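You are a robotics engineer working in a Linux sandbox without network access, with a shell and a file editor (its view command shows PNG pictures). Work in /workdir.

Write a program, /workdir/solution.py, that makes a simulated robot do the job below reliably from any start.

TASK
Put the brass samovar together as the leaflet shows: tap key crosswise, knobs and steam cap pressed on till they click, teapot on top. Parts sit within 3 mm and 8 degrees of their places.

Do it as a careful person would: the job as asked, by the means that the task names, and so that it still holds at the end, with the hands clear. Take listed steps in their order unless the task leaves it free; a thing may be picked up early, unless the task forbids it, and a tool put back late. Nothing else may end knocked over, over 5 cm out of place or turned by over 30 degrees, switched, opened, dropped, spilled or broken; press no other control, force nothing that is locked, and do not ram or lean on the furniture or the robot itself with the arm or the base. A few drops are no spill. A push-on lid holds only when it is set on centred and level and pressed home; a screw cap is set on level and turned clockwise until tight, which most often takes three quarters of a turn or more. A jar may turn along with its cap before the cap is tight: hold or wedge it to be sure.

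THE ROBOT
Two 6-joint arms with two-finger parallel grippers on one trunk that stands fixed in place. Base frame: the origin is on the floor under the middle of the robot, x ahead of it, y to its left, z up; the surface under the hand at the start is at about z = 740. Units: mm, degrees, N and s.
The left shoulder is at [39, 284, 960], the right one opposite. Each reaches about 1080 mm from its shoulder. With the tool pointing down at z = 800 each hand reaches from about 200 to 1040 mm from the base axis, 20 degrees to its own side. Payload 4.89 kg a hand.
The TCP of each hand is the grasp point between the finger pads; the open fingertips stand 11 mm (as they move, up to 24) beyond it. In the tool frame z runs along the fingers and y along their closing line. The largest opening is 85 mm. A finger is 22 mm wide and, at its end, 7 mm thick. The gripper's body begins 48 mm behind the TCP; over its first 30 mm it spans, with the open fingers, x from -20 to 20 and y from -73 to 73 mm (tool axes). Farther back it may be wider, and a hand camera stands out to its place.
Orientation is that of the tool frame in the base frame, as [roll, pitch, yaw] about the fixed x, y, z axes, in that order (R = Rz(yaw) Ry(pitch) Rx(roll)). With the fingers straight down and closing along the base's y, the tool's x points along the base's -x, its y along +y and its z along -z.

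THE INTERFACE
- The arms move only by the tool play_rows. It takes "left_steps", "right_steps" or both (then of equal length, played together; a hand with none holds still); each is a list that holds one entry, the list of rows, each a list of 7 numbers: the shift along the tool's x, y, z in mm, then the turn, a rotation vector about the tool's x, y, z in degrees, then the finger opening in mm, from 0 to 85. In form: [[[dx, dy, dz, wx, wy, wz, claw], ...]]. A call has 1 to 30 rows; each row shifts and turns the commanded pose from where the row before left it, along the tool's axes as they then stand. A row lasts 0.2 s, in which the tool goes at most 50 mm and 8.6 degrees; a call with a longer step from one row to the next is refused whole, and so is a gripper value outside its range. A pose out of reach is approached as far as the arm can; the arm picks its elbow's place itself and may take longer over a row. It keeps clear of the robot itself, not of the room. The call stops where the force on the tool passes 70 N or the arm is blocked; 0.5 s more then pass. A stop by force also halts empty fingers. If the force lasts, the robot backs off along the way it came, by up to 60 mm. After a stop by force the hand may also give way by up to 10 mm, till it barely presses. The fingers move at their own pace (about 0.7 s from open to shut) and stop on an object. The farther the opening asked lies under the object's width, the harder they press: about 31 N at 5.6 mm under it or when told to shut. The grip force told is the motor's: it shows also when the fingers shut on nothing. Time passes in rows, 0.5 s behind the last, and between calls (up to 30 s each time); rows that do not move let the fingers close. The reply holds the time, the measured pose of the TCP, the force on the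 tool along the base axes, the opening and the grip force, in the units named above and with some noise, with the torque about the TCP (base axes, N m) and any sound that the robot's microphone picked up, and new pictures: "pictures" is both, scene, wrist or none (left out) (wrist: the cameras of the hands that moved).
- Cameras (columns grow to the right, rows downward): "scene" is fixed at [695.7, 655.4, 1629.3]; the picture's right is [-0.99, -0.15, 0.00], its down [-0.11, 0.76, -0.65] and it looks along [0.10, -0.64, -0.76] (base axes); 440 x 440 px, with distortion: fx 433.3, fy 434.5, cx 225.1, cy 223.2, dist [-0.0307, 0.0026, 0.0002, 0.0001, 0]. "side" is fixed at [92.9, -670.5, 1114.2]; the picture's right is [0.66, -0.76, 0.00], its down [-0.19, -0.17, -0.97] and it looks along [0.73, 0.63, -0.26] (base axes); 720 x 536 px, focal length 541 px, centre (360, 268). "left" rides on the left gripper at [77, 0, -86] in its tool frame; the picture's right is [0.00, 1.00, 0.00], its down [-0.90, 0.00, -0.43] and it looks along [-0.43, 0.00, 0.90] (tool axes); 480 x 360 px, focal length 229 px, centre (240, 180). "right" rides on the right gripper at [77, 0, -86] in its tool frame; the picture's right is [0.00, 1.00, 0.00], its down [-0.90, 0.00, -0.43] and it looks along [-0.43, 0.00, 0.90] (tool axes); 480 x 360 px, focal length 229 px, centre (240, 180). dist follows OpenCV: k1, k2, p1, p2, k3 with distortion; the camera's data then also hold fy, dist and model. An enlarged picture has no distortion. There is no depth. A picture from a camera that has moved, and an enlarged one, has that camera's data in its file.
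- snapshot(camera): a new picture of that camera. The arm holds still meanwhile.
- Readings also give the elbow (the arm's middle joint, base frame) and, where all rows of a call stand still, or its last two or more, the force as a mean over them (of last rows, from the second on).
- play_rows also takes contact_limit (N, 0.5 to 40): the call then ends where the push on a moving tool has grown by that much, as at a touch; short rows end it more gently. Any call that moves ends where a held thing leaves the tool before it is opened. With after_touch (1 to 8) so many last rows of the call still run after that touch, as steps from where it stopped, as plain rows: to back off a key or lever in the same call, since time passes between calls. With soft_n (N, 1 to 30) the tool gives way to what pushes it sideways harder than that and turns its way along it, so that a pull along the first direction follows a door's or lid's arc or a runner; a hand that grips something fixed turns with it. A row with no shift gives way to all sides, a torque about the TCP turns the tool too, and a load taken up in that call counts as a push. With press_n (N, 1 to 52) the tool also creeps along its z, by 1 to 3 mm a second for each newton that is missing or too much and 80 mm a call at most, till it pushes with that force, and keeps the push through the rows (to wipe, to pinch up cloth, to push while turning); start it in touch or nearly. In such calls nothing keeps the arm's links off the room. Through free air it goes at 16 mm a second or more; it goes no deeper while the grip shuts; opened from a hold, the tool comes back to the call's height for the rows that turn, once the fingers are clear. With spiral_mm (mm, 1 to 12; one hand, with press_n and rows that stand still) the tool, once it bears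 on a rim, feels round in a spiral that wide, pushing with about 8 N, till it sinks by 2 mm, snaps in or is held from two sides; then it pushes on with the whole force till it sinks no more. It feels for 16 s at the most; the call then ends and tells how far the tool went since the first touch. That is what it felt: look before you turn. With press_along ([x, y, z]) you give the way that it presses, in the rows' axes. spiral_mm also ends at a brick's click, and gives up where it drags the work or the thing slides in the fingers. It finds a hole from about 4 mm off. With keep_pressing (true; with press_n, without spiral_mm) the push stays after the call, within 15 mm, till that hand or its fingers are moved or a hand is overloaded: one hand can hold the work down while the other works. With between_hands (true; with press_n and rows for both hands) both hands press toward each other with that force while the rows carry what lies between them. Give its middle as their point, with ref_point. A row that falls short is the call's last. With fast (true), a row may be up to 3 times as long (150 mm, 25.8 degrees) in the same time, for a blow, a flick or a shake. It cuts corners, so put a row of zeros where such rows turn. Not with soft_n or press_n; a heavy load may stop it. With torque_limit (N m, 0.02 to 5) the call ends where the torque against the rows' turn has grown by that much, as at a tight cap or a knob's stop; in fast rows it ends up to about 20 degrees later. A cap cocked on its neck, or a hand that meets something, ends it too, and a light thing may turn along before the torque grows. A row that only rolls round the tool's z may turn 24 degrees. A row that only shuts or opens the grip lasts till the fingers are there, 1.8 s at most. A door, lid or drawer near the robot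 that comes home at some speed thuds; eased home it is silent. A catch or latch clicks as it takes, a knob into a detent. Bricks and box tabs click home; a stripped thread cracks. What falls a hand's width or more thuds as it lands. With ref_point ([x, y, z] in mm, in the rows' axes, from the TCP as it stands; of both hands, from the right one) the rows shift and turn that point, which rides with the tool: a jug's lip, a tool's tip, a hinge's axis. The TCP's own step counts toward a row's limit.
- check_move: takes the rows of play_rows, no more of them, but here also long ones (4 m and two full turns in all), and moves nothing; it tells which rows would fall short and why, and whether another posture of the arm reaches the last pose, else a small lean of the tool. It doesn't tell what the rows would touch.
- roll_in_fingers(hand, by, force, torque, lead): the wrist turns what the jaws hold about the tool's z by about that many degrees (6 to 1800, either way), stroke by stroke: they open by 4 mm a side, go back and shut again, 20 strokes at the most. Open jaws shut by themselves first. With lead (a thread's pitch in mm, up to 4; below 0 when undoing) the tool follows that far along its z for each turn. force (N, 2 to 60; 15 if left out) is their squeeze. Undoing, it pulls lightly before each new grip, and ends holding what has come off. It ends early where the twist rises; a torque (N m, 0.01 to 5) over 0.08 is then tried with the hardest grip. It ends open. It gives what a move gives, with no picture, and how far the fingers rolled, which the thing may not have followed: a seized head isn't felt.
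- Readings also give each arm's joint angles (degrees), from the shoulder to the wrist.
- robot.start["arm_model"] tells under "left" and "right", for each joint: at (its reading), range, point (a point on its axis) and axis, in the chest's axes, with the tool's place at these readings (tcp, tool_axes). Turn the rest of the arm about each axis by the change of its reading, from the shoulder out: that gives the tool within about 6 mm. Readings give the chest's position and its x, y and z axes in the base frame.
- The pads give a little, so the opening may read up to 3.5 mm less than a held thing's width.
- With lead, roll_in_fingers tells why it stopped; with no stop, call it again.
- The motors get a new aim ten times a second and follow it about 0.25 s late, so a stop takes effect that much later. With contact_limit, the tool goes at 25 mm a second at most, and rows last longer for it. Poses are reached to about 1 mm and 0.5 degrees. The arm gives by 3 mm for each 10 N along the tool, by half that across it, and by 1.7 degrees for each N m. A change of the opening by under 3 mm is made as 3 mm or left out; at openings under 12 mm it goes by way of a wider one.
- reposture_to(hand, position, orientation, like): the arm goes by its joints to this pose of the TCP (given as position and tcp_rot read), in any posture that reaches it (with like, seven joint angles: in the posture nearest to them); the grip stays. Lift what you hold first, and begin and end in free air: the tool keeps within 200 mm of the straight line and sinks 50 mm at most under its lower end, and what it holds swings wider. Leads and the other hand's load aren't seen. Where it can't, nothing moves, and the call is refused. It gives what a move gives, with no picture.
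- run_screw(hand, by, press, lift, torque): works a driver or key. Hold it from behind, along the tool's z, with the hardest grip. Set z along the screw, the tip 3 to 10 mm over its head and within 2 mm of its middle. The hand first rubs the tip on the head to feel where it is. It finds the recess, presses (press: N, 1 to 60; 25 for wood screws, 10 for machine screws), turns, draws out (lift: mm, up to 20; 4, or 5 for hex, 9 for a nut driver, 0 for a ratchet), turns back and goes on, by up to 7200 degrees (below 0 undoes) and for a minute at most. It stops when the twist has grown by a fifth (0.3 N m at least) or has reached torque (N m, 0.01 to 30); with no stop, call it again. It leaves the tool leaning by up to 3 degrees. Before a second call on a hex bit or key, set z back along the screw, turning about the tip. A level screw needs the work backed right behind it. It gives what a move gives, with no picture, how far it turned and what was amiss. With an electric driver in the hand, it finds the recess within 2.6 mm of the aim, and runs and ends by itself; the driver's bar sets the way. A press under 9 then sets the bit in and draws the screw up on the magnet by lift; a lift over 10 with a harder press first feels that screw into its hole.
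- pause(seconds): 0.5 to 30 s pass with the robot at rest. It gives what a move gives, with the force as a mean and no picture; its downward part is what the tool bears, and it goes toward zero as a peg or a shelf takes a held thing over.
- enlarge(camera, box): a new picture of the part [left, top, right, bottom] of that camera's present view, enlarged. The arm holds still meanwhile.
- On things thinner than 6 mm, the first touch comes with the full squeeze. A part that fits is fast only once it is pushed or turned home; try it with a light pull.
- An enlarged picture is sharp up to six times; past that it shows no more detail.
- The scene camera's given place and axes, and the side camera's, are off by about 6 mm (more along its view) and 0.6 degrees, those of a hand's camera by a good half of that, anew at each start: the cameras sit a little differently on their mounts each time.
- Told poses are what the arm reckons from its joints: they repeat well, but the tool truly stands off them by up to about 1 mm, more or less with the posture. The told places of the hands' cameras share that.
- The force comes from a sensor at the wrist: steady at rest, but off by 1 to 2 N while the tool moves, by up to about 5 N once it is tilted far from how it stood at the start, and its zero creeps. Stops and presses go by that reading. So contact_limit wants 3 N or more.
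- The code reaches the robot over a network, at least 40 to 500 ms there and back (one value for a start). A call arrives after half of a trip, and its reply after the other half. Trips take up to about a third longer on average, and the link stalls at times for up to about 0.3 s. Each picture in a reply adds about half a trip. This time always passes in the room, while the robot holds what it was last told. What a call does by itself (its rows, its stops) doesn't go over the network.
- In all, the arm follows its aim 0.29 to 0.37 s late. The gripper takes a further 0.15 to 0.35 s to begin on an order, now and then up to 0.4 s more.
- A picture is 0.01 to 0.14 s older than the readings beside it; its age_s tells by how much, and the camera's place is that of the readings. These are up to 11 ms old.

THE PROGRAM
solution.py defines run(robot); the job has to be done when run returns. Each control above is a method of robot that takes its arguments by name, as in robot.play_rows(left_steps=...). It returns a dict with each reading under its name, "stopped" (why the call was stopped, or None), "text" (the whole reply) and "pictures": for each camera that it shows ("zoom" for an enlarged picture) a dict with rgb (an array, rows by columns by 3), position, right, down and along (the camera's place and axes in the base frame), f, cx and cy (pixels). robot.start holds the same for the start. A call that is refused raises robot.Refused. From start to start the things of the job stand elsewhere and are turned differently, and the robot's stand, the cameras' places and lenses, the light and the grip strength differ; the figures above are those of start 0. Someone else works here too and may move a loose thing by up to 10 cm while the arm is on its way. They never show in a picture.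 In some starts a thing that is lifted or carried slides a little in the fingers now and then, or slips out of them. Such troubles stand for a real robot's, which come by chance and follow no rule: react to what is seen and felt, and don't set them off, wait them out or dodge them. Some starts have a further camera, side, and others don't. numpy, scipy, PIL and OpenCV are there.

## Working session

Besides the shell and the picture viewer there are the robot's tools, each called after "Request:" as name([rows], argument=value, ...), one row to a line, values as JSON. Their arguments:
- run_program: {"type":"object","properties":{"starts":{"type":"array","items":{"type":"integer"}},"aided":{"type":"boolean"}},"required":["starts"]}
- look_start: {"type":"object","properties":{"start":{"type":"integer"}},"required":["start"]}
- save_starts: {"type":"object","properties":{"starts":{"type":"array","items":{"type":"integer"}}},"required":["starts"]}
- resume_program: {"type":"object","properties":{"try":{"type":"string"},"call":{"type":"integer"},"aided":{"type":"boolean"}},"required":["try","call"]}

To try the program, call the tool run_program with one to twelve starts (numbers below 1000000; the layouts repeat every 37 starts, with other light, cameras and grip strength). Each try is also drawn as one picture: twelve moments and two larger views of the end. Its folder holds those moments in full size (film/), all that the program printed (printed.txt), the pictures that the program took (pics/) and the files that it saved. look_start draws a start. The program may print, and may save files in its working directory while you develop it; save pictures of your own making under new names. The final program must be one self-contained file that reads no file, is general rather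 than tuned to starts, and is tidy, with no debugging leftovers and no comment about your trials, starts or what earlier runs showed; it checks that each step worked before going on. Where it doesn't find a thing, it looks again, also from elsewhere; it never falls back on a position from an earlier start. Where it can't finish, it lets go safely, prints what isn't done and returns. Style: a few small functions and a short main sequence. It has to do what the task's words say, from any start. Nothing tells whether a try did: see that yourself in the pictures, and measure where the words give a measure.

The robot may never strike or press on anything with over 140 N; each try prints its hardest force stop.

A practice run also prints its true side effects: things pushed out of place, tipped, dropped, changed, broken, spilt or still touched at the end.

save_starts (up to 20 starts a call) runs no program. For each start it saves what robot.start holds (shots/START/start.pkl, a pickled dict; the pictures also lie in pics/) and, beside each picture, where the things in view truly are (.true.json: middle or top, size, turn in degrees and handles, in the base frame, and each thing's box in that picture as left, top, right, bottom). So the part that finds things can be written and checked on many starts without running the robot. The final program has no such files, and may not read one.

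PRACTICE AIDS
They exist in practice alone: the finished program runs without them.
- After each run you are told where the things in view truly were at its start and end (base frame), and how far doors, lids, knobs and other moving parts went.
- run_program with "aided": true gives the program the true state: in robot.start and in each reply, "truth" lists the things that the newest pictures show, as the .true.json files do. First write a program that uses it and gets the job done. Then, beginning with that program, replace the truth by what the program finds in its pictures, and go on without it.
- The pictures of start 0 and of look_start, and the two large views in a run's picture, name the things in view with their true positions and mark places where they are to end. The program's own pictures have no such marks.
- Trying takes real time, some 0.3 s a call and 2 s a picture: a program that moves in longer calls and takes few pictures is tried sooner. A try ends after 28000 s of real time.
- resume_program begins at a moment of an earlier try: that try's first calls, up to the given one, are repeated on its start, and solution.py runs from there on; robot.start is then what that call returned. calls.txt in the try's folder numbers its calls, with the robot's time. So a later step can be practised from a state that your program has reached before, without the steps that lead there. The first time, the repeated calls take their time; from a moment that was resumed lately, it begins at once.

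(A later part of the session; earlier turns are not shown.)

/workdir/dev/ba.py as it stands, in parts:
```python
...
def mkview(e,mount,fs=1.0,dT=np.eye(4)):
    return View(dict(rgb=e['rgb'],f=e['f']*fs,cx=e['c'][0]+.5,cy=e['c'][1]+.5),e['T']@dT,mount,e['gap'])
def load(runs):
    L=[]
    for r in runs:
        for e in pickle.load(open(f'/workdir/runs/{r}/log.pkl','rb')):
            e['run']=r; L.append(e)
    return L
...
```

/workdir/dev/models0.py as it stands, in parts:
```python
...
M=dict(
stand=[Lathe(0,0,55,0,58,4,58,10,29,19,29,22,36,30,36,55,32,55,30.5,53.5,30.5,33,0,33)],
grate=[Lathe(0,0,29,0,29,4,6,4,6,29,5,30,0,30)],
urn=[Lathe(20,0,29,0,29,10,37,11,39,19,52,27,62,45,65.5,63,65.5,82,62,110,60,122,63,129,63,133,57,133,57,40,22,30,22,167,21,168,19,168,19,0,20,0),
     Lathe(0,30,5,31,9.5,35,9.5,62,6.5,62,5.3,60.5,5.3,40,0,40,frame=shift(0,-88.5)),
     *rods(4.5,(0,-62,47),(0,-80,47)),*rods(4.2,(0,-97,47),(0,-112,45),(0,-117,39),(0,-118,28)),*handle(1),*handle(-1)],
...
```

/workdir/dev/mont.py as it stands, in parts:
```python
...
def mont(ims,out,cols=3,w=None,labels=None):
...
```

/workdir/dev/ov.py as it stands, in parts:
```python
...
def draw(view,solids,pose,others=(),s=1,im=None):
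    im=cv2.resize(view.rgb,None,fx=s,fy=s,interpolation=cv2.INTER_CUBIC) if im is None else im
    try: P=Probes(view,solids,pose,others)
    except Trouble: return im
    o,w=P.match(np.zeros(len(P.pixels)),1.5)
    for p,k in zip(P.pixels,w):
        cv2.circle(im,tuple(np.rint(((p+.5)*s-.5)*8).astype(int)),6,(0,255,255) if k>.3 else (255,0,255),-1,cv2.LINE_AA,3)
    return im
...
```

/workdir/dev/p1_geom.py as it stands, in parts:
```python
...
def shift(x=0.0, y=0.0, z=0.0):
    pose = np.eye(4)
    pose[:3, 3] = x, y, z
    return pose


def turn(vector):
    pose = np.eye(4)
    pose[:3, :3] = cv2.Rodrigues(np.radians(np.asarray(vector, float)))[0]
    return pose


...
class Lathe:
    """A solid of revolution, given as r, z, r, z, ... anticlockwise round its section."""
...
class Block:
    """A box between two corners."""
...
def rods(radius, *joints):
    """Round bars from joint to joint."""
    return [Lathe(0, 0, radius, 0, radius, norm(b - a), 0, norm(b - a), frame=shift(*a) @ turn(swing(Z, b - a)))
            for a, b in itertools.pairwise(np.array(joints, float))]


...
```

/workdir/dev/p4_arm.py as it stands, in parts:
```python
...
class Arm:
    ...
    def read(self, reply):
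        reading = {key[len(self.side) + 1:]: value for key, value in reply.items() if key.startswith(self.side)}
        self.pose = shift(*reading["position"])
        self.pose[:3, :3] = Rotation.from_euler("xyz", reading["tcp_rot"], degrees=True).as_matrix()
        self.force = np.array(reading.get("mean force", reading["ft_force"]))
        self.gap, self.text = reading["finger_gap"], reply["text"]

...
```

```bash
cd /workdir/dev && cat p2_fit.py && cat p4_arm.py
```

```text
# ---------------------------------------------------------------- fitting edges in pictures

OPPONENT = np.array([[0.33, 0.33, 0.33], [1.2, -1.2, 0], [0.5, 0.5, -1]], np.float32)


class View:
    """A picture of a hand's camera."""

    def __init__(self, picture, tool, mount, gap):
        self.rgb, self.f = picture["rgb"], picture["f"]
        self.centre = np.array([picture["cx"], picture["cy"]]) - 0.5
        self.tool, self.camera = tool, tool @ mount
        self.hand = gripper(gap)[:-1], tool
        self.smooth = cv2.GaussianBlur(self.rgb.astype(np.float32) @ OPPONENT.T, (0, 0), 1.0)

    @property
    def eye(self):
        return self.camera[:3, 3]

    def project(self, points):
        local = apply(inv(self.camera), points)
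        return self.centre + self.f * local[..., :2] / np.maximum(local[..., 2:], 1)

    def at_height(self, pixels, z):
        """Where the rays of these pixels meet the level z."""
        rays = np.insert((pixels - self.centre) / self.f, 2, 1, axis=-1) @ self.camera[:3, :3].T
        return self.eye + rays * (z - self.eye[2]) / np.minimum(rays[..., 2:], -0.05)

    def contains(self, pixels, border=3):
        return np.all((pixels > border) & (pixels < np.array(self.rgb.shape[1::-1]) - border - 1), axis=-1)


def sample(image, pixels):
    return cv2.remap(image, pixels.astype(np.float32), None, cv2.INTER_LINEAR, borderMode=cv2.BORDER_REPLICATE)


class Probes:
    """Short lines across a model's edges, and where along each the picture shows an edge."""
    REACH = 48

    def __init__(self, view, solids, pose, others=()):
        self.scale = view.f / norm(pose[:3, 3] - view.eye)
        points, tangents = outline(solids, pose, view.eye, 5 / self.scale, [view.hand, *others])
        pixels = view.project(points)
        along = view.project(points + 0.01 * tangents) - pixels
        along /= norm(along, axis=1)[:, None] + 1e-12
        keep = view.contains(pixels)
        if keep.sum() < 20:
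            raise Trouble("the part is out of sight")
        self.points, self.pixels, along = points[keep], pixels[keep], along[keep]
        self.view, self.across = view, along[:, ::-1] * (1, -1)
        self.steps = np.arange(-self.REACH, self.REACH + 1)
        lines = self.pixels[:, None] + self.steps[:, None] * self.across[:, None]
        strips = [sample(view.smooth, lines + k * along[:, None]) for k in (-2, 0, 2)]
        slope = norm(np.gradient(np.mean(strips, 0), axis=1), axis=2)
        slope = np.maximum(slope - 0.5 * norm(strips[2] - strips[0], axis=2) / 4, 0)
        before, after = np.roll(slope, 1, 1), np.roll(slope, -1, 1)
        peak = (slope > before) & (slope >= after) & (np.abs(self.steps) < self.REACH)
        self.strength = peak * slope ** 2 / (slope ** 2 + 2.5 ** 2)
        self.offsets = self.steps + peak * 0.5 * (after - before) / np.maximum(2 * slope - before - after, 1e-6)

    def rates(self, frame):
        """Pixels across each edge for a small nudge of the model about this frame."""
        moved = [apply(frame @ nudge(0.01 * step) @ inv(frame), self.points) for step in np.eye(6)]
        return np.sum((self.view.project(np.array(moved)) - self.pixels) * self.across, 2).T / 0.01

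    def support(self, expected, blur):
        """Edge strength summed over the probes, for each row of expected offsets."""
        wide = gaussian_filter1d(maximum_filter1d(self.strength, 2 * int(blur) + 1), blur)
        columns = np.clip(np.rint(expected).astype(int) + self.REACH, 0, 2 * self.REACH)
        return wide[np.arange(len(wide)), columns].sum(-1)

    def match(self, expected, blur):
        """The offset of the edge near each expected one, and how sure it is."""
        weights = self.strength * np.exp(-0.5 * ((self.offsets - expected[:, None]) / blur) ** 2)
        total = weights.sum(1) + 1e-9
        return np.sum(weights * self.offsets, 1) / total, weights.max(1)


def descend(probes, rates, step, spread, blurs):
    """Pull the nudge toward the nearest edges; spread is how far each of its six parts may be off."""
    for blur in blurs:
        matrix, vector, support = np.diag(1 / spread ** 2), np.zeros(6), []
        for lines, rate in zip(probes, rates):
            offsets, weights = lines.match(rate @ step, blur)
            matrix += 0.1 * rate.T * weights @ rate
            vector += 0.1 * rate.T * weights @ offsets
            support.append(weights)
        step = np.linalg.solve(matrix, vector)
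    return np.concatenate(support).mean(), step


def fit(views, solids, pose, spread, frame=None, others=()):
    """The pose near the given one whose edges suit the views best, and the share of edges found.

    spread tells how far the pose may be off along and about the axes of frame."""
    spread = np.maximum(spread, 1e-3)
    frame = shift(*pose[:3, 3]) if frame is None else frame
    probes = [Probes(view, solids, pose, others) for view in views]
    rates = [lines.rates(frame) for lines in probes]
    tries = np.random.default_rng(0).normal(size=(2500, 6)) * spread
    support = sum(lines.support(tries @ rate.T, 2.0) for lines, rate in zip(probes, rates))
    starts = [np.zeros(6), *tries[np.argsort(-support)[:6]]]
    step = max((descend(probes, rates, start, spread, (3, 3, 2, 2, 1.5, 1.5)) for start in starts), key=lambda r: r[0])[1]
    pose = frame @ nudge(step) @ inv(frame) @ pose
    probes = [Probes(view, solids, pose, others) for view in views]
    rates = [lines.rates(frame) for lines in probes]
    support, step = descend(probes, rates, np.zeros(6), spread * 0.5, (2, 1.5, 1.5, 1.5))
    return frame @ nudge(step) @ inv(frame) @ pose, support


# ---------------------------------------------------------------- arms

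DOWN = np.diag([-1.0, 1, -1, 1])
SIGN = {"left": 1, "right": -1}


def aimed(azimuth, tilt, roll=0.0):
    """The tool pointing down, then tilted toward azimuth; with tilt > 0 its camera is underneath."""
    return turn(azimuth * Z) @ turn(-tilt * Y) @ turn(roll * Z) @ DOWN


def posture(side, poses):
    """For an array of tool poses: the joints, the degrees to spare, and balls that cover the arm."""
    mirror = np.diag([1.0, SIGN[side], 1, 1])
    poses = mirror @ poses @ mirror
    shoulder = np.array([60, 420, 960])
    wrist = poses[..., :3, 3] - 242 * poses[..., :3, 2] - shoulder
    span = np.maximum(norm(wrist[..., :2], axis=-1), 135)
    pan = np.arctan2(wrist[..., 1], wrist[..., 0]) + np.arcsin(134 / span)
    ahead, aside = ring(1, 0, pan), ring(1, 0, pan + np.pi / 2)
    pitch = np.arctan2(-np.sum(ahead * poses[..., :3, 2], -1), -poses[..., 2, 2])
    sideways = [np.sum(aside * poses[..., :3, k], -1) for k in range(3)]
    out, up = np.sqrt(span ** 2 - 134 ** 2) - 100 * np.cos(pitch), wrist[..., 2] + 100 * np.sin(pitch)
    elbow = np.arccos(np.clip((out ** 2 + up ** 2 - 425 ** 2 - 392 ** 2) / (2 * 425 * 392), -1, 1))
    lift = np.arctan2(out, up) - np.arctan2(392 * np.sin(elbow), 425 + 392 * np.cos(elbow))
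    joints = np.degrees(np.stack([-pan, lift, elbow, lift + elbow - pitch, np.arccos(-sideways[2].clip(-1, 1)),
                                  np.arctan2(-sideways[0], sideways[1])], -1))
    spare = np.minimum(joints - (-70, -60, 6, -40, 15, -173), (80, 105, 150, 260, 163, 173) - joints).min(-1)
    at_elbow = 425 * (ahead * np.sin(lift)[..., None] + Z * np.cos(lift)[..., None])
    at_wrist = ahead * out[..., None] + Z * up[..., None]
    balls = [at_elbow + share * (at_wrist - at_elbow) for share in np.linspace(0, 1, 6)]
    balls += [at_wrist - 65 * aside, at_wrist - 134 * aside, wrist]
    return joints, spare, (np.stack(balls, -2) + shoulder) * (1, SIGN[side], 1)


def sweep(start, end, rise=0.0, pull=(0, 0, 0), wind=0, pace=35):
    """Poses from start to end along an arch, one for each row, with a gentle start and stop."""
    delta = end @ inv(start)
    quaternion = Rotation.from_matrix(delta[:3, :3]).as_quat(canonical=True)
    twist = np.degrees(2 * np.arctan2(quaternion[2], quaternion[3])) + wind
    lean = turn_of(turn(-twist * Z) @ delta)
    a, b = start[:3, 3], end[:3, 3]
    bulge = rise * Z + pull
    t = np.linspace(0, 1, 50)[:, None]
    curve = a + (b - a) * (3 - 2 * t) * t ** 2 + bulge * 4 * t * (1 - t)
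    effort = np.maximum(norm(np.diff(curve, axis=0), axis=1) / pace,
                        np.hypot(twist, norm(lean)) * 1.1 * np.diff(((3 - 2 * t) * t ** 2)[:, 0]) / 7.5)
    effort = np.append(0, np.cumsum(effort + 1e-9))
    speeds = np.ones(int(effort[-1] + 1.8))
    speeds[[0, -1]] = 0.6
    poses = []
    for t in np.interp(np.cumsum(speeds) / speeds.sum() * effort[-1], effort, t[:, 0]):
        s = (3 - 2 * t) * t ** 2
        poses.append(turn(s * twist * Z) @ turn(s * lean) @ start)
        poses[-1][:3, 3] = a + (b - a) * s + bulge * 4 * t * (1 - t)
    return np.array(poses)


class Arm:
    """One arm: what it reads, where it is told to be, and its camera."""

    def __init__(self, robot, side):
        self.robot, self.side = robot, side
        self.read(robot.start)
        self.aim, self.opening = self.pose, 85.0
        told = np.eye(4)
        told[:3] = np.transpose([robot.start["pictures"][side][key] for key in ("right", "down", "along", "position")])
        self.mount = inv(self.pose) @ told
        self.lens = {key: robot.start["pictures"][side][key] for key in ("f", "cx", "cy")}
        self.home = shift(480, SIGN[side] * 450, 1120) @ DOWN

    def read(self, reply):
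        reading = {key[len(self.side) + 1:]: value for key, value in reply.items() if key.startswith(self.side)}
        self.pose = shift(*reading["position"])
        self.pose[:3, :3] = Rotation.from_euler("xyz", reading["tcp_rot"], degrees=True).as_matrix()
        self.force = np.array(reading.get("mean force", reading["ft_force"]))
        self.gap, self.text = reading["finger_gap"], reply["text"]

    def play(self, poses, **options):
        """Go through the poses, one row each. Returns why the arm stopped early, or None."""
        for first in range(0, len(poses), 30):
            rows = []
            for pose in poses[first:first + 30]:
                step, self.aim = inv(self.aim) @ pose, pose
                rows.append([*step[:3, 3].tolist(), *turn_of(step).tolist(), float(self.opening)])
            reply = self.robot.play_rows(**{self.side + "_steps": [rows]}, **options)
            self.read(reply)
            if reply["stopped"]:
                self.aim = self.pose
                return reply["stopped"]
        return None

    def follow(self, path):
        """Go along a path through free air and come to rest at its end."""
        stopped = self.play([*path, path[-1], path[-1]])
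        error = inv(self.aim) @ self.pose
        if norm(error[:3, 3]) > 2 or norm(turn_of(error)) > 1.2:
            self.aim = self.pose
        if stopped:
            raise Trouble(f"the {self.side} arm {stopped}")

    def straight(self, pose, pace=25):
        self.follow(sweep(self.aim, pose, pace=pace))

    def grip(self, opening):
        self.opening = opening
        self.play([self.aim] * 3)

    def snapshot(self):
        return View(self.robot.snapshot(camera=self.side)["pictures"][self.side], self.pose, self.mount, self.gap)

    def zoom(self, points, margin):
        """An enlarged picture that shows the points with a margin (mm) round them."""
        local = apply(inv(self.pose @ self.mount), points)
        centre = np.array([self.lens["cx"], self.lens["cy"]])
        pixels = centre + self.lens["f"] * local[:, :2] / np.maximum(local[:, 2:], 30)
        need = np.ptp(pixels, axis=0) / 2 + self.lens["f"] * margin / max(local[:, 2].mean(), 30)
        half = centre * np.clip((need / centre).max(), 1 / 6, 1)
        middle = np.clip((pixels.min(0) + pixels.max(0)) / 2, half, 2 * centre - half)
        box = np.rint([*middle - half, *middle + half]).astype(int).tolist()
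        return View(self.robot.enlarge(camera=self.side, box=box)["pictures"]["zoom"], self.pose, self.mount, self.gap)
```

```bash
cd /workdir/dev && cat e4.py && cat ov.py && cat ba.py
```

```text
import pickle
def truth_pose(t):
    n={'fire grate':'grate','samovar urn':'urn','tap key':'key','samovar lid':'lid','samovar crown':'crown','small teapot':'teapot','small teapot lid':'teapot_lid','lid knob':'knob','steam cap':'cap','key block':'block','samovar stand':'stand'}.get(t['name'])
    if n is None: return None,None
    c=t['centre']
    if t['tilt']<45:
        P=shift(c[0],c[1],t['foot_top_z'][0])@turn((t['yaw']+180*(n=='teapot'))*Z)
        return n,P@shift(0,29*(n=='urn'))
    return n,shift(*c)@turn(t['yaw']*Z)@turn(t['tilt']*Y)@turn(90*(n=='key')*Z)@shift(0,0,-t['size'][2]/2)
def run(robot):
    arms=[Arm(robot,s) for s in SIGN]
    things=[truth_pose(t) for t in robot.start['truth']]; things=[t for t in things if t[0]]
    skin=lambda n:np.vstack([apply(s.frame,s.skin(8)) for s in M[n]])
    cloud=np.vstack([apply(P,skin(n)) for n,P in things])
    G=gripper(85)
    def clear(side,T):
        q,sp,b=posture(side,T)
        if sp<3: return -1
        loc=apply(inv(T),cloud); loc=loc[norm(loc,axis=1)<260]
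        d=min([g.distance(apply(inv(g.frame),loc)).min() for g in G]) if len(loc) else 99
        low=min(apply(T@g.frame,g.skin(300))[:,2].min() for g in G)-TABLE
        far=max(apply(T@g.frame,g.skin(300))[:,0].max() for g in G)
        return min(d,low,1040-far,norm(b[:,None]-cloud[::5],axis=2).min()-65,b[:,2].min()-TABLE-65)
    def go(a,T):
        for rise,wind in itertools.product((0,60,150),(0,360,-360)):
            p=sweep(a.aim,T,rise,(-rise*.7,0,0),wind,45)
            q,sp,b=posture(a.side,p)
            if sp.min()>0 and np.abs(np.diff(q,axis=0)).max()<40 and all(clear(a.side,t)>15 for t in p):
                a.follow(p); return True
    rng=np.random.default_rng(1); log=[]
    for a in arms: go(a,a.home)
    for a in arms:
        for gap in (85,50,20):
            a.grip(gap); tip=finger_tip(gap)
            v=a.zoom(apply(a.pose,[(x,y*(gap/2+8),z) for x in (-11,11) for y in (-1,1) for z in (tip,tip-37)]),3)
            log.append(dict(n='pads',side=a.side,T=a.pose,gap=a.gap,rgb=v.rgb,f=v.f,c=v.centre,mount=a.mount,i=-1,P=a.pose))
        a.grip(85)
        for i,(n,P) in enumerate(things):
            if n!='stand' and SIGN[a.side]*P[1,3]<0: continue
            pts=apply(P,skin(n)); c=(pts.min(0)+pts.max(0))/2; size=norm(np.ptp(pts,axis=0))
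            got=0
            for k in range(300):
                R=aimed(rng.uniform(-180,180),rng.uniform(0,45),rng.uniform(-180,180)); d=rng.uniform(150,200)+size*.7
                ray=(R@a.mount)[:3,:3]@np.array([0,-.15,1]); 
                if ray[2]>-.3: continue
                T=shift(*(c-d*ray/norm(ray)-(R@a.mount)[:3,3]))@R
                if clear(a.side,T)<25 or not go(a,T): continue
                pic=robot.enlarge(camera=a.side,box=[0,0,80,60])['pictures']['zoom'] if 0 else None
                v=a.zoom(pts,9)
                log.append(dict(n=n,side=a.side,T=a.pose,gap=a.gap,rgb=v.rgb,f=v.f,c=v.centre,mount=a.mount,i=i,P=P))
                got+=1
                if got>=6: break
            print(a.side,n,got)
        go(a,a.home)
    pickle.dump(log,open('log.pkl','wb'))
import sys,pickle,time; sys.path.insert(0,'/workdir/dev')
from mont import mont
for f in ('p1_geom.py','models0.py','p2_fit.py'): exec(open('/workdir/dev/'+f).read())
np.set_printoptions(precision=2,suppress=True,linewidth=170)
def draw(view,solids,pose,others=(),s=1,im=None):
    im=cv2.resize(view.rgb,None,fx=s,fy=s,interpolation=cv2.INTER_CUBIC) if im is None else im
    try: P=Probes(view,solids,pose,others)
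    except Trouble: return im
    o,w=P.match(np.zeros(len(P.pixels)),1.5)
    for p,k in zip(P.pixels,w):
        cv2.circle(im,tuple(np.rint(((p+.5)*s-.5)*8).astype(int)),6,(0,255,255) if k>.3 else (255,0,255),-1,cv2.LINE_AA,3)
    return im
def lying(x,y,r,yaw,c,tilt=90): return shift(x,y,TABLE+r)@turn(yaw*Z)@turn(tilt*Y)@shift(0,0,-c)
if __name__=='__main__':
    log=pickle.load(open('/workdir/runs/003_start0/log.pkl','rb'))
    st=lambda x,y,a:shift(x,y,TABLE)@turn(a*Z)
    J=[(1,'urn',st(904,298,173)),(4,'teapot_lid',st(735,313,0)),(6,'block',st(705,180,-90)),(9,'grate',st(833,65,0)),(10,'key',st(961,39,58)),(11,'stand',st(870,-50,0)),
       (14,'cap',lying(668,-45,8.4,137+90,13)),(16,'knob',lying(812,-151,10.8,-128+90,15.5)),(22,'crown',st(789,-356,0)),(21,'crown',st(789,-356,0)),(23,'lid',st(943,-240,20)),(24,'teapot',st(949,-401,30))]
    ims=[]
    for i,n,p in J:
        v=View(log[i-1][-1]['zoom'],np.eye(4),85); t=time.time()
        q,s=fit([v],M[n],p,np.array([3,3,1,0,0,2])); print(n,q[:3,3],s,time.time()-t)
        ims.append(draw(v,M[n],q))
    mont(ims,'/tmp/m.png',4)
from ov import *
import scipy.sparse as sp, scipy.sparse.linalg as spl, copy, os
def mkview(e,mount,fs=1.0,dT=np.eye(4)):
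    return View(dict(rgb=e['rgb'],f=e['f']*fs,cx=e['c'][0]+.5,cy=e['c'][1]+.5),e['T']@dT,mount,e['gap'])
def load(runs):
    L=[]
    for r in runs:
        for e in pickle.load(open(f'/workdir/runs/{r}/log.pkl','rb')):
            e['run']=r; L.append(e)
    return L
def bundle(L,M,state=None,iters=(3,2,2,1.5,1.5,1.5),free_model=True,vs=.25,zs=.15):
    if state is None:
        mounts={(e['run'],e['side']):e['mount'] for e in L}; poses={(e['run'],e['i']):e['P'] for e in L}
        state=dict(mounts=mounts,poses=poses,dT=[np.zeros(6) for e in L],fs=1.0,first=True)
    mounts,poses=state['mounts'],state['poses']
    for it,blur in enumerate(iters):
        idx={}; n=[0]; pri=[]; pm=[]
        def var(key,sig,mean=None):
            if key not in idx:
                idx[key]=np.arange(n[0],n[0]+len(sig)); n[0]+=len(sig); pri.extend(sig); pm.extend(np.zeros(len(sig)) if mean is None else mean)
            return idx[key]
        rows=[]; sup=[]
        for k,e in enumerate(L):
            S=M[e['n']]; P=poses[e['run'],e['i']]; v=mkview(e,mounts[e['run'],e['side']],state['fs'],nudge(state['dT'][k]))
            Q=P
            try:
                if state['first']: Q,s=fit([v],S,P,np.array([2.5,2.5,2.5,0,0,1.0]))
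                pr=Probes(v,S,Q)
            except Trouble: continue
            off,w=pr.match(np.zeros(len(pr.points)),blur); sup.append((e['n'],w.mean()))
            off=off+np.sum((pr.pixels-v.project(apply(P@inv(Q),pr.points)))*pr.across,1)
            ly=P[2,2]<.5
            cols=[];J=[]
            zt=0 if ly else TABLE-P[2,3]
            cols.append(var(('p',e['run'],e['i']),[9,9,3 if ly else zs,3 if ly else .01,3 if ly else .01,5],[0,0,zt,0,0,0])); J.append(pr.rates(shift(*P[:3,3])))
            cols.append(var(('m',e['run'],e['side']),[5,5,5,1,1,1])); J.append(-pr.rates(v.camera))
            cols.append(var(('t',k),[vs]*3+[.04]*3,-state['dT'][k])); J.append(-pr.rates(v.tool))
            cols.append(var('f',[.01 if free_model else 1e-6])); J.append(np.sum((pr.pixels-v.centre)*pr.across,1)[:,None])
            if free_model:
                loc=apply(inv(Q),pr.points); G=pr.rates(Q)[:,:3]; done=np.zeros(len(loc),bool)
                for si,s in enumerate(S):
                    if not isinstance(s,Lathe): continue
                    l=apply(inv(s.frame),loc); rz=np.c_[np.hypot(l[:,0],l[:,1]),l[:,2]]
                    t=np.clip(np.sum((rz[:,None]-s.corners[:-1])*s.sides,2)/np.sum(s.sides**2,1),0,1)
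                    d=norm(rz[:,None]-s.corners[:-1]-t[...,None]*s.sides,axis=2); j=d.argmin(1); on=(d.min(1)<1e-3)&~done; done|=on
                    t=t[np.arange(len(j)),j]; Gl=G@s.frame[:3,:3]
                    gr=np.sum(Gl[:,:2]*l[:,:2],1)/np.maximum(rz[:,0],1e-6); gz=Gl[:,2]
                    A=np.zeros((len(loc),len(s.corners),2)); ar=np.arange(len(j))
                    for jj,ww in ((j,1-t),(j+1,t)):
                        A[ar,jj,0]+=ww*gr*on; A[ar,jj,1]+=ww*gz*on
                    rod=len(s.corners)==4
                    sig=np.full(s.corners.shape,.25 if not rod else 1e-4); sig[s.corners[:,0]==0,0]=1e-4
                    if si==0: sig[s.corners[:,1]==0,1]=1e-4
                    cols.append(var(('c',e['n'],si),list(sig.ravel()))); J.append(A.reshape(len(loc),-1))
                    if si: cols.append(var(('o',e['n'],si),[.3]*3)); J.append(G*on[:,None])
            rows.append((np.concatenate(cols),np.hstack(J),off,w))
        N=n[0]; H=np.diag(1/np.array(pri)**2); b=np.array(pm)/np.array(pri)**2
        for c,J,o,w in rows:
            H[np.ix_(c,c)]+=.1*J.T*w@J; b[c]+=.1*J.T*w@o
        x=np.linalg.solve(H,b); state['first']=False
        for key,c in idx.items():
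            d=x[c]
            if key=='f': state['fs']*=1+d[0]
            elif key[0]=='p': F=shift(*poses[key[1:]][:3,3]); poses[key[1:]]=F@nudge(d)@inv(F)@poses[key[1:]]
            elif key[0]=='m': mounts[key[1:]]=mounts[key[1:]]@nudge(d)
            elif key[0]=='t': state['dT'][key[1]]=state['dT'][key[1]]+d
            elif key[0]=='c': s=M[key[1]][key[2]]; M[key[1]][key[2]]=Lathe(*(s.corners+d.reshape(-1,2)).ravel(),frame=s.frame)
            elif key[0]=='o': s=M[key[1]][key[2]]; s.frame=shift(*d)@s.frame
        print(it,'fs %.4f'%state['fs'],{n:round(float(np.mean([w for m,w in sup if m==n])),2) for n in M if any(m==n for m,w in sup)},np.std(state['dT'],0),flush=True)
    return state
def show(M,names=None):
    for n in names or M:
        for si,s in enumerate(M[n]):
            if isinstance(s,Lathe) and len(s.corners)>4: print(n,si,s.frame[:3,3].round(1),' '.join('%.1f,%.1f'%tuple(c) for c in s.corners))
            elif isinstance(s,Lathe): print(n,si,s.frame[:3,3].round(1),apply(s.frame,[0,0,s.corners[-1,1]]).round(1),end='; ')
if __name__=='__main__':
    L=[e for e in load(['006_start14','006_start19','006_start4','006_start9']) if e['n']!='pads']
    st=bundle(L,M,iters=(3,3,3,3,2,2,2,1.5,1.5))
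    show(M)
    for k,m in st['mounts'].items(): print(k,m[:3,3],turn_of(inv([e['mount'] for e in L if (e['run'],e['side'])==k][0])@m))
    pickle.dump(st,open('st.pkl','wb'))
    ims=[]
    for n in M:
        ks=[k for k,e in enumerate(L) if e['n']==n]
        for k in ks[3::len(ks)//2][:2 if n in('key','urn','lid','teapot','stand') else 1]:
            e=L[k]; ims.append(draw(mkview(e,st['mounts'][e['run'],e['side']],st['fs'],nudge(st['dT'][k])),M[n],st['poses'][e['run'],e['i']]))
    mont(ims,'/tmp/m.png',4)
```

View /workdir/start0/pics/000_scene.png

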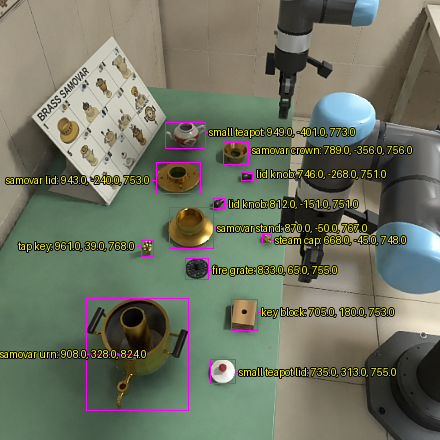

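```bash
cd /workdir && ls . shots/0 shots/0/pics start0/pics runs runs/006_start4; cat shots/0/pics/*scene*.true.json | head -c 5000; cat dev/mont.py
```

```text
.:
dev
pics
runs
shots
solution.py
start0

runs:
001_start0
003_start0
004_start0
005_start0
006_start14
006_start19
006_start4
006_start9

runs/006_start4:
calls.txt
film
film.png
log.pkl
pics
printed.txt
solution.py

shots/0:
pics
start.pkl

shots/0/pics:
000_left.json
000_left.png
000_left.true.json
000_right.json
000_right.png
000_right.true.json
000_scene.json
000_scene.png
000_scene.true.json
000_side.json
000_side.png
000_side.true.json

start0/pics:
000_left.json
000_left.png
000_right.json
000_right.png
000_scene.json
000_scene.png
000_side.json
000_side.png
{"time_s": 0.0, "things": [{"name": "fire grate", "centre": [833.0, 65.0, 755.0], "size": [58.0, 58.0, 30.0], "yaw": 27.0, "tilt": 0, "foot_top_z": [740.0, 770.0], "box": [185, 258, 208, 279]}, {"name": "samovar urn", "centre": [908.0, 328.0, 824.0], "size": [191.0, 190.0, 168.0], "yaw": 173.0, "tilt": 0, "foot_top_z": [740.0, 908.0], "box": [86, 298, 188, 410]}, {"name": "tap key", "centre": [961.0, 39.0, 768.0], "size": [35.0, 17.0, 56.0], "yaw": 58.0, "tilt": 0, "foot_top_z": [740.0, 795.0], "box": [141, 240, 153, 256]}, {"name": "samovar lid", "centre": [943.0, -240.0, 753.0], "size": [128.0, 125.0, 27.0], "yaw": 20.0, "tilt": 0, "foot_top_z": [740.0, 767.0], "box": [156, 162, 200, 193]}, {"name": "samovar crown", "centre": [789.0, -356.0, 756.0], "size": [74.0, 74.0, 33.0], "yaw": 8.0, "tilt": 0, "foot_top_z": [740.0, 773.0], "box": [223, 142, 248, 164]}, {"name": "small teapot", "centre": [949.0, -401.0, 773.0], "size": [130.0, 77.0, 66.0], "yaw": -150.0, "tilt": 0, "foot_top_z": [740.0, 806.0], "box": [165, 122, 205, 148]}, {"name": "small teapot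 lid", "centre": [735.0, 313.0, 755.0], "size": [50.0, 50.0, 31.0], "yaw": 77.0, "tilt": 0, "foot_top_z": [740.0, 771.0], "box": [210, 359, 235, 383]}, {"name": "lid knob", "centre": [812.0, -151.0, 751.0], "size": [22.0, 22.0, 31.0], "yaw": -128.0, "tilt": 90, "foot_top_z": [740.0, 762.0], "box": [213, 198, 224, 208]}, {"name": "lid knob", "centre": [746.0, -268.0, 751.0], "size": [22.0, 22.0, 31.0], "yaw": -176.0, "tilt": 90, "foot_top_z": [740.0, 762.0], "box": [241, 172, 252, 180]}, {"name": "steam cap", "centre": [668.0, -45.0, 748.0], "size": [17.0, 17.0, 26.0], "yaw": 137.0, "tilt": 90, "foot_top_z": [740.0, 757.0], "box": [262, 234, 271, 243]}, {"name": "key block", "centre": [705.0, 180.0, 753.0], "size": [60.0, 50.0, 26.0], "yaw": -90.0, "tilt": 0, "foot_top_z": [740.0, 766.0], "box": [231, 299, 257, 330]}, {"name": "samovar stand", "centre": [870.0, -50.0, 767.0], "size": [116.0, 116.0, 55.0], "yaw": -90.0, "tilt": 0, "foot_top_z": [740.0, 795.0], "box": [169, 207, 213, 248]}]}import sys, cv2, numpy as np
def mont(ims,out,cols=3,w=None,labels=None):
    ims=[np.ascontiguousarray(i) for i in ims]
    if w: ims=[cv2.resize(i,(w,int(i.shape[0]*w/i.shape[1])),interpolation=cv2.INTER_AREA if w<i.shape[1] else cv2.INTER_CUBIC) for i in ims]
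    H=max(i.shape[0] for i in ims); W=max(i.shape[1] for i in ims)
    M=np.zeros((H*((len(ims)+cols-1)//cols),W*min(cols,len(ims)),3),np.uint8)
    for k,i in enumerate(ims):
        y,x=H*(k//cols),W*(k%cols); M[y:y+i.shape[0],x:x+i.shape[1]]=i
        if labels: cv2.putText(M,str(labels[k]),(x+3,y+14),0,0.45,(255,255,0),1)
    cv2.imwrite(out,M[:,:,::-1])
if __name__=='__main__':
    fs=sys.argv[3:]
    mont([cv2.imread(f)[:,:,::-1] for f in fs],'/tmp/m.png',int(sys.argv[1]),int(sys.argv[2]) or None,[f.split('/')[-1] for f in fs])
```

```bash
cd /workdir/dev && cat > t1.py <<'E'
from ba import *
st=pickle.load(open('st.pkl','rb'))
L=[e for e in load(['006_start14','006_start19','006_start4','006_start9']) if e['n']=='knob']
ims=[];seen=set()
for e in L:
    if (e['run'],e['i']) in seen: continue
    seen.add((e['run'],e['i']))
    v=mkview(e,st['mounts'][e['run'],e['side']])
    ims.append(draw(v,M['knob'],e['P'])); print(e['run'],e['P'][:3,2],e['P'][:3,3])
mont(ims,'/tmp/m.png',4,320)
import json
for s in (14,19,4,9):
    for t in json.load(open(f'/workdir/shots/{s}/pics/000_scene.true.json'))['things']:
        if t['name'] in('lid knob','steam cap'): print(s,t)
E
python t1.py
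```

```text
006_start14 [-0.97 -0.26  0.  ] [717.97  88.01 751.  ]
006_start14 [-0.16 -0.99  0.  ] [647.42 -14.69 751.  ]
006_start19 [-0.91  0.41  0.  ] [964.16  86.7  751.  ]
006_start19 [ 0.26 -0.97  0.  ] [ 699.99 -144.03  751.  ]
006_start4 [-0.12 -0.99  0.  ] [626.89 146.38 751.  ]
006_start4 [-0.6 -0.8  0. ] [787.33  -7.62 751.  ]
006_start9 [-0.28 -0.96  0.  ] [ 901.27 -286.1   751.  ]
006_start9 [0.71 0.71 0.  ] [ 746.04 -180.96  751.  ]
14 {'name': 'lid knob', 'centre': [703.0, 84.0, 751.0], 'size': [22.0, 22.0, 31.0], 'yaw': -165.0, 'tilt': 90, 'foot_top_z': [740.0, 762.0], 'box': [209, 195, 221, 203]}
14 {'name': 'lid knob', 'centre': [645.0, -30.0, 751.0], 'size': [22.0, 22.0, 31.0], 'yaw': -99.0, 'tilt': 90, 'foot_top_z': [740.0, 762.0], 'box': [185, 228, 194, 241]}
14 {'name': 'steam cap', 'centre': [660.0, -127.0, 748.0], 'size': [17.0, 17.0, 26.0], 'yaw': 38.0, 'tilt': 90, 'foot_top_z': [740.0, 757.0], 'box': [184, 264, 195, 273]}
19 {'name': 'lid knob', 'centre': [950.0, 93.0, 751.0], 'size': [22.0, 22.0, 31.0], 'yaw': 156.0, 'tilt': 90, 'foot_top_z': [740.0, 762.0], 'box': [186, 245, 197, 256]}
19 {'name': 'lid knob', 'centre': [704.0, -159.0, 751.0], 'size': [22.0, 22.0, 31.0], 'yaw': -75.0, 'tilt': 90, 'foot_top_z': [740.0, 762.0], 'box': [300, 217, 308, 227]}
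19 {'name': 'steam cap', 'centre': [957.0, -246.0, 748.0], 'size': [17.0, 17.0, 26.0], 'yaw': 33.0, 'tilt': 90, 'foot_top_z': [740.0, 757.0], 'box': [240, 170, 248, 175]}
4 {'name': 'lid knob', 'centre': [625.0, 131.0, 751.0], 'size': [22.0, 22.0, 31.0], 'yaw': -97.0, 'tilt': 90, 'foot_top_z': [740.0, 762.0], 'box': [237, 197, 247, 207]}
4 {'name': 'lid knob', 'centre': [778.0, -20.0, 751.0], 'size': [22.0, 22.0, 31.0], 'yaw': -127.0, 'tilt': 90, 'foot_top_z': [740.0, 762.0], 'box': [261, 247, 274, 257]}
4 {'name': 'steam cap', 'centre': [616.0, -38.0, 748.0], 'size': [17.0, 17.0, 26.0], 'yaw': -176.0, 'tilt': 90, 'foot_top_z': [740.0, 757.0], 'box': [206, 234, 216, 242]}
9 {'name': 'lid knob', 'centre': [897.0, -301.0, 751.0], 'size': [22.0, 22.0, 31.0], 'yaw': -106.0, 'tilt': 90, 'foot_top_z': [740.0, 762.0], 'box': [256, 291, 271, 305]}
9 {'name': 'lid knob', 'centre': [757.0, -170.0, 751.0], 'size': [22.0, 22.0, 31.0], 'yaw': 45.0, 'tilt': 90, 'foot_top_z': [740.0, 762.0], 'box': [228, 234, 242, 243]}
9 {'name': 'steam cap', 'centre': [679.0, -93.0, 748.0], 'size': [17.0, 17.0, 26.0], 'yaw': -43.0, 'tilt': 90, 'foot_top_z': [740.0, 757.0], 'box': [218, 206, 225, 215]}
```

View /tmp/m.png

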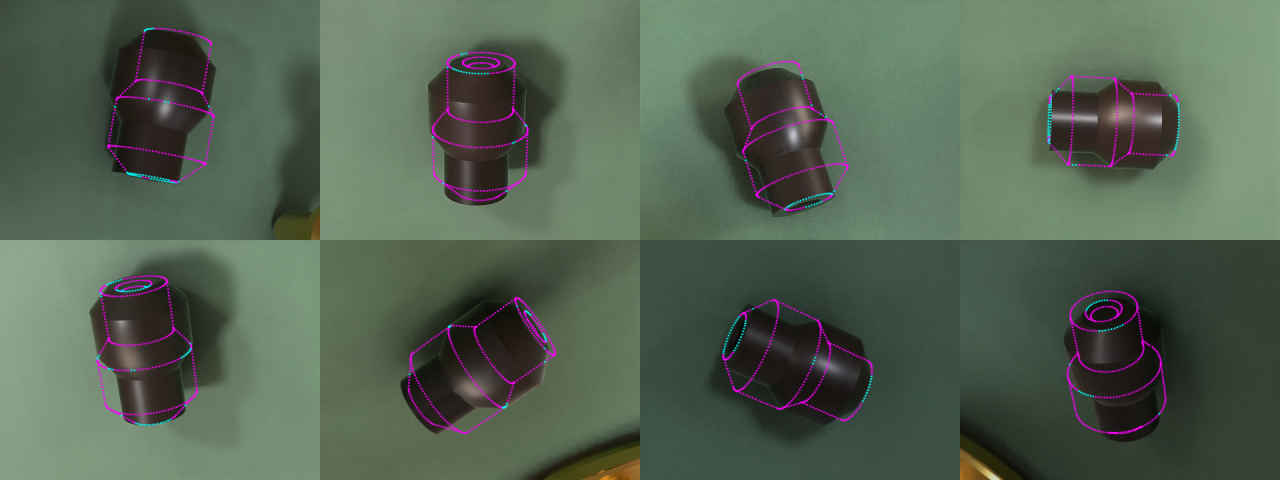

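```bash
cd /workdir/dev && cat > models0.py <<'E'
def key_ring(x, z):
    return Lathe(3.9, 0, 5.1, -2.1, 7.3, -2.1, 8.5, 0, 7.3, 2.1, 5.1, 2.1, 3.9, 0, frame=shift(x, 0, z) @ turn(90 * X))
def handle(s):
    return rods(7, (s*88.2,-26,111),(s*88.2,26,111))+[r for y in (-20,20) for r in rods(2.8,(s*62,y,99),(s*78,y,99),(s*86,y,107))]
def pin(x,y,r,top):
    return Lathe(0,10,r,10,r,top-1.5,r-1,top,0,top,frame=shift(x,y))
M=dict(
stand=[Lathe(0,0,55.5,0,58,3,58,11,28.5,20,28,23,36,30,36,55,32,55,31.3,54,31.3,33,0,33)],
grate=[Lathe(0,0,29,0,29,3.5,6,3.5,6,28.5,5,30,0,30)],
urn=[Lathe(20,0,29,0,29,10,37,11,39,19,52,28,61.4,45,65,63,65.6,82,61.7,110,59.6,121,64,129,64,130,58,130,57,40,22.4,30,22.4,167,21,168,19.2,168,19,0,20,0),
     Lathe(0,28,5,29,9.7,33,9.7,59.5,6.5,59.5,5.4,58,5.4,40,0,40,frame=shift(0,-90.3)),
     *rods(4.5,(0,-62,47),(0,-80,47)),*rods(4.2,(0,-97,47),(0,-112,45),(0,-117,39),(0,-119,26)),*handle(1),*handle(-1)],
key=[Lathe(0,0,3.8,0,5,3,5,19,8.5,19,8.5,23,2.7,24,2.7,38,0,38),key_ring(-9,35.5),key_ring(9,35.5),key_ring(0,46.6)],
lid=[Lathe(53,0,55,0,56,1,56,5,64,5,64,10,28.4,10,28.4,27.3,23.8,27.3,23.8,6,53,6,53,0),pin(-48,0,2.8,20),pin(48,0,2.8,20),pin(0,48,4.2,20.4)],
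knob=[Lathe(0,9,3,9,3,1,4,0,7.4,0,7.4,11,10.8,15.5,10.8,26,5.5,31,0,31)],
cap=[Lathe(0,10,4.7,10,4.7,1,5.9,0,8.45,0,8.45,18,4,22,1.8,26,0,26)],
crown=[Lathe(25,0,27.8,0,27.8,18.6,37.1,32,37,32.9,34.5,32.9,25.1,17.9,15.9,17.9,15.9,16,23.6,16,23.6,1.5,25,0)],
teapot=[Lathe(0,0,21,0,22,4,36,22,39,35,37.5,47,30,56,23.5,60,24,66,19.9,66,19.9,8,0,8),
        *rods(3.6,(36,0,29),(46,0,35),(50,0,50),(53,0,56),(60,0,62)),*rods(3.6,(-35,0,50),(-48,0,54),(-56,0,52),(-59,0,44),(-55,0,36),(-38,0,27))],
teapot_lid=[Lathe(0,0,16.8,0,18.6,2,18.6,6.5,25,6.5,25,9,7.5,16,8,27,4,31,0,31)],
block=[Block((-30,-25,0),(30,25,26))],
)
E
python - <<'E'
s=open('/workdir/dev/ba.py').read()
s=s.replace("e['run']=r; L.append(e)","e['run']=r; L.append(e)\n            if e['n']=='knob': e['P']=e['P']@shift(0,0,31)@turn(180*X)")
open('/workdir/dev/ba.py','w').write(s)
E
time python ba.py
```

```text
0 fs 0.9934 {'stand': 0.79, 'grate': 0.76, 'urn': 0.83, 'key': 0.58, 'lid': 0.83, 'knob': 0.66, 'cap': 0.84, 'crown': 0.83, 'teapot': 0.7, 'teapot_lid': 0.88, 'block': 0.96} [0.6  0.49 0.21 0.03 0.03 0.01]
1 fs 0.9931 {'stand': 0.78, 'grate': 0.71, 'urn': 0.83, 'key': 0.59, 'lid': 0.82, 'knob': 0.7, 'cap': 0.84, 'crown': 0.85, 'teapot': 0.72, 'teapot_lid': 0.79, 'block': 0.95} [0.55 0.48 0.18 0.03 0.03 0.  ]
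2 fs 0.9929 {'stand': 0.79, 'grate': 0.74, 'urn': 0.83, 'key': 0.6, 'lid': 0.82, 'knob': 0.77, 'cap': 0.84, 'crown': 0.85, 'teapot': 0.73, 'teapot_lid': 0.89, 'block': 0.95} [0.52 0.47 0.17 0.03 0.03 0.  ]
3 fs 0.9930 {'stand': 0.79, 'grate': 0.74, 'urn': 0.83, 'key': 0.61, 'lid': 0.82, 'knob': 0.78, 'cap': 0.84, 'crown': 0.86, 'teapot': 0.73, 'teapot_lid': 0.91, 'block': 0.95} [0.5  0.45 0.17 0.03 0.03 0.  ]
4 fs 0.9944 {'stand': 0.75, 'grate': 0.7, 'urn': 0.78, 'key': 0.56, 'lid': 0.75, 'knob': 0.76, 'cap': 0.81, 'crown': 0.81, 'teapot': 0.68, 'teapot_lid': 0.88, 'block': 0.94} [0.46 0.43 0.15 0.03 0.03 0.  ]
5 fs 0.9951 {'stand': 0.77, 'grate': 0.72, 'urn': 0.8, 'key': 0.56, 'lid': 0.79, 'knob': 0.76, 'cap': 0.82, 'crown': 0.8, 'teapot': 0.69, 'teapot_lid': 0.88, 'block': 0.94} [0.44 0.42 0.15 0.02 0.02 0.  ]
6 fs 0.9954 {'stand': 0.78, 'grate': 0.73, 'urn': 0.8, 'key': 0.56, 'lid': 0.81, 'knob': 0.76, 'cap': 0.82, 'crown': 0.79, 'teapot': 0.7, 'teapot_lid': 0.89, 'block': 0.94} [0.42 0.4  0.14 0.02 0.02 0.  ]
7 fs 0.9960 {'stand': 0.76, 'grate': 0.7, 'urn': 0.77, 'key': 0.52, 'lid': 0.78, 'knob': 0.74, 'cap': 0.79, 'crown': 0.73, 'teapot': 0.66, 'teapot_lid': 0.86, 'block': 0.93} [0.4  0.38 0.13 0.02 0.02 0.  ]
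8 fs 0.9963 {'stand': 0.77, 'grate': 0.7, 'urn': 0.77, 'key': 0.52, 'lid': 0.79, 'knob': 0.74, 'cap': 0.8, 'crown': 0.73, 'teapot': 0.67, 'teapot_lid': 0.86, 'block': 0.93} [0.37 0.36 0.12 0.02 0.02 0.  ]
stand 0 [0. 0. 0.] 0.0,-0.0 55.4,-0.8 56.3,3.1 58.2,11.0 28.4,19.6 27.2,24.3 36.0,29.9 36.0,55.1 32.0,55.3 31.7,54.8 31.1,32.8 -0.0,32.9
grate 0 [0. 0. 0.] 0.0,-0.0 28.9,-0.7 29.0,3.2 6.0,3.5 6.0,28.5 5.0,29.6 -0.0,30.0
urn 0 [0. 0. 0.] 20.0,0.0 28.8,0.0 29.0,10.0 36.6,11.4 39.0,19.0 52.5,28.5 61.4,44.6 64.9,62.8 65.7,81.7 61.7,110.0 59.0,118.9 64.0,129.2 64.2,130.0 58.0,130.0 58.2,39.5 23.1,29.4 22.4,167.7 21.0,168.0 19.2,168.2 19.0,0.0 20.0,0.0
urn 1 [ -0.1 -90.4  -0.7] 0.0,28.0 5.0,29.0 9.2,32.5 9.9,60.4 5.3,58.9 5.5,57.9 5.5,39.9 -0.0,39.9
urn 2 [ -0.3 -63.7  47.2] [ -0.3 -81.7  47.2]; urn 3 [  0.  -98.9  46.5] [   0.  -113.9   44.5]; urn 4 [  -0.1 -112.1   45.2] [  -0.1 -117.1   39.2]; urn 5 [  -0.  -117.2   38.8] [  -0.  -119.2   25.8]; urn 6 [ 88.2 -26.  110.9] [ 88.2  26.  110.9]; urn 7 [ 61.4 -19.2  99. ] [ 77.4 -19.2  99. ]; urn 8 [ 78.7 -20.1  99.1] [ 86.7 -20.1 107.1]; urn 9 [60.1 19.  99.1] [76.1 19.  99.1]; urn 10 [78.9 20.3 99.4] [ 86.9  20.3 107.4]; urn 11 [-88.3 -26.  111. ] [-88.3  26.  111. ]; urn 12 [-61.1 -19.   99.4] [-77.1 -19.   99.4]; urn 13 [-78.1 -20.   99. ] [-86.1 -20.  107. ]; urn 14 [-60.2  19.   98.9] [-76.2  19.   98.9]; urn 15 [-79.1  20.3  99.4] [-87.1  20.3 107.4]; key 0 [0. 0. 0.] -0.0,-0.0 4.2,-0.0 4.7,2.5 4.9,18.2 7.6,18.9 8.6,23.3 2.8,24.8 2.5,37.5 -0.0,38.1
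key 1 [-9.  -0.1 35.4] 3.9,0.2 4.9,-2.2 7.3,-2.1 8.5,0.0 7.1,2.1 5.2,2.1 3.7,0.0
key 2 [ 9.  -0.  35.4] 3.9,0.1 4.9,-2.2 7.3,-2.1 8.5,0.0 7.0,2.1 5.2,2.1 3.7,0.0
key 3 [ 0.  -0.  46.5] 3.9,0.1 4.9,-2.2 7.3,-2.2 8.5,0.0 7.1,2.1 5.3,2.2 3.8,0.1
lid 0 [0. 0. 0.] 53.0,0.0 55.0,0.0 56.0,1.0 56.0,5.0 62.7,4.7 64.0,10.1 27.8,8.4 28.6,27.1 23.9,27.2 24.2,7.3 53.0,6.0 53.0,0.0
lid 1 [-48.1  -0.1  -0.1] -0.0,10.0 2.5,9.8 2.9,18.4 2.0,20.4 0.0,19.9
lid 2 [48.2 -0.  -0.4] -0.0,10.0 2.5,9.8 2.9,18.2 1.9,20.5 -0.0,19.7
lid 3 [ 0.1 48.1 -0.3] -0.0,10.0 4.3,10.1 4.0,18.6 3.3,20.3 -0.0,20.4
knob 0 [0. 0. 0.] 0.0,9.0 3.0,9.0 3.3,1.0 4.3,-0.1 7.5,-0.1 7.3,11.0 10.9,16.1 10.9,26.1 5.9,31.1 0.0,31.0
cap 0 [0. 0. 0.] 0.0,10.0 4.7,10.0 4.8,1.0 5.9,-0.1 8.5,-0.0 8.4,18.1 4.0,22.0 1.8,26.2 0.0,26.0
crown 0 [0. 0. 0.] 25.0,-0.0 28.0,-0.4 27.4,19.0 37.1,32.4 37.2,32.7 34.6,32.8 25.1,17.7 15.9,17.7 15.9,17.8 23.6,16.0 23.7,1.1 24.9,-0.1
teapot 0 [0. 0. 0.] -0.0,0.0 20.9,-0.5 22.3,3.8 37.2,24.0 40.1,34.7 37.5,46.7 30.1,56.0 23.5,60.0 24.1,65.9 19.9,65.9 19.2,7.3 -0.0,8.0
teapot 1 [36.   0.3 25.9] [46.   0.3 31.9]; teapot 2 [47.8  0.7 32.9] [51.8  0.7 47.9]; teapot 3 [51.  -0.2 49.1] [54.  -0.2 55.1]; teapot 4 [54.4 -0.4 56.2] [61.4 -0.4 62.2]; teapot 5 [-36.   -0.   49.8] [-49.   -0.   53.8]; teapot 6 [-49.1  -0.   54.3] [-57.1  -0.   52.3]; teapot 7 [-57.6   0.   51.4] [-60.6   0.   43.4]; teapot 8 [-60.2  -0.1  43.3] [-56.2  -0.1  35.3]; teapot 9 [-54.8  -0.1  35.3] [-37.8  -0.1  26.3]; teapot_lid 0 [0. 0. 0.] -0.0,0.0 17.0,-0.2 19.0,1.4 18.6,6.5 24.4,5.8 25.1,8.7 7.5,16.8 8.0,26.6 4.0,30.8 -0.0,31.1
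('006_start14', 'left') [ 73.36  -0.11 -86.43] [-0.37  0.    0.19]
('006_start14', 'right') [ 77.91   0.14 -82.17] [-0.4  -0.26 -0.1 ]
('006_start19', 'left') [ 79.18   0.89 -90.57] [0.22 0.32 0.  ]
('006_start19', 'right') [ 76.52   1.24 -86.38] [ 0.01 -0.04 -0.07]
('006_start4', 'left') [ 73.71   3.01 -86.97] [-0.16 -0.11  0.19]
('006_start4', 'right') [ 80.71   0.33 -89.98] [-0.44 -0.2  -0.15]
('006_start9', 'left') [ 79.95   3.02 -89.03] [ 0.31  0.28 -0.03]
('006_start9', 'right') [ 77.24  -1.66 -84.55] [-0.36  0.5  -0.08]
real	0m52.717s
user	1m9.441s
sys	0m1.194s
```

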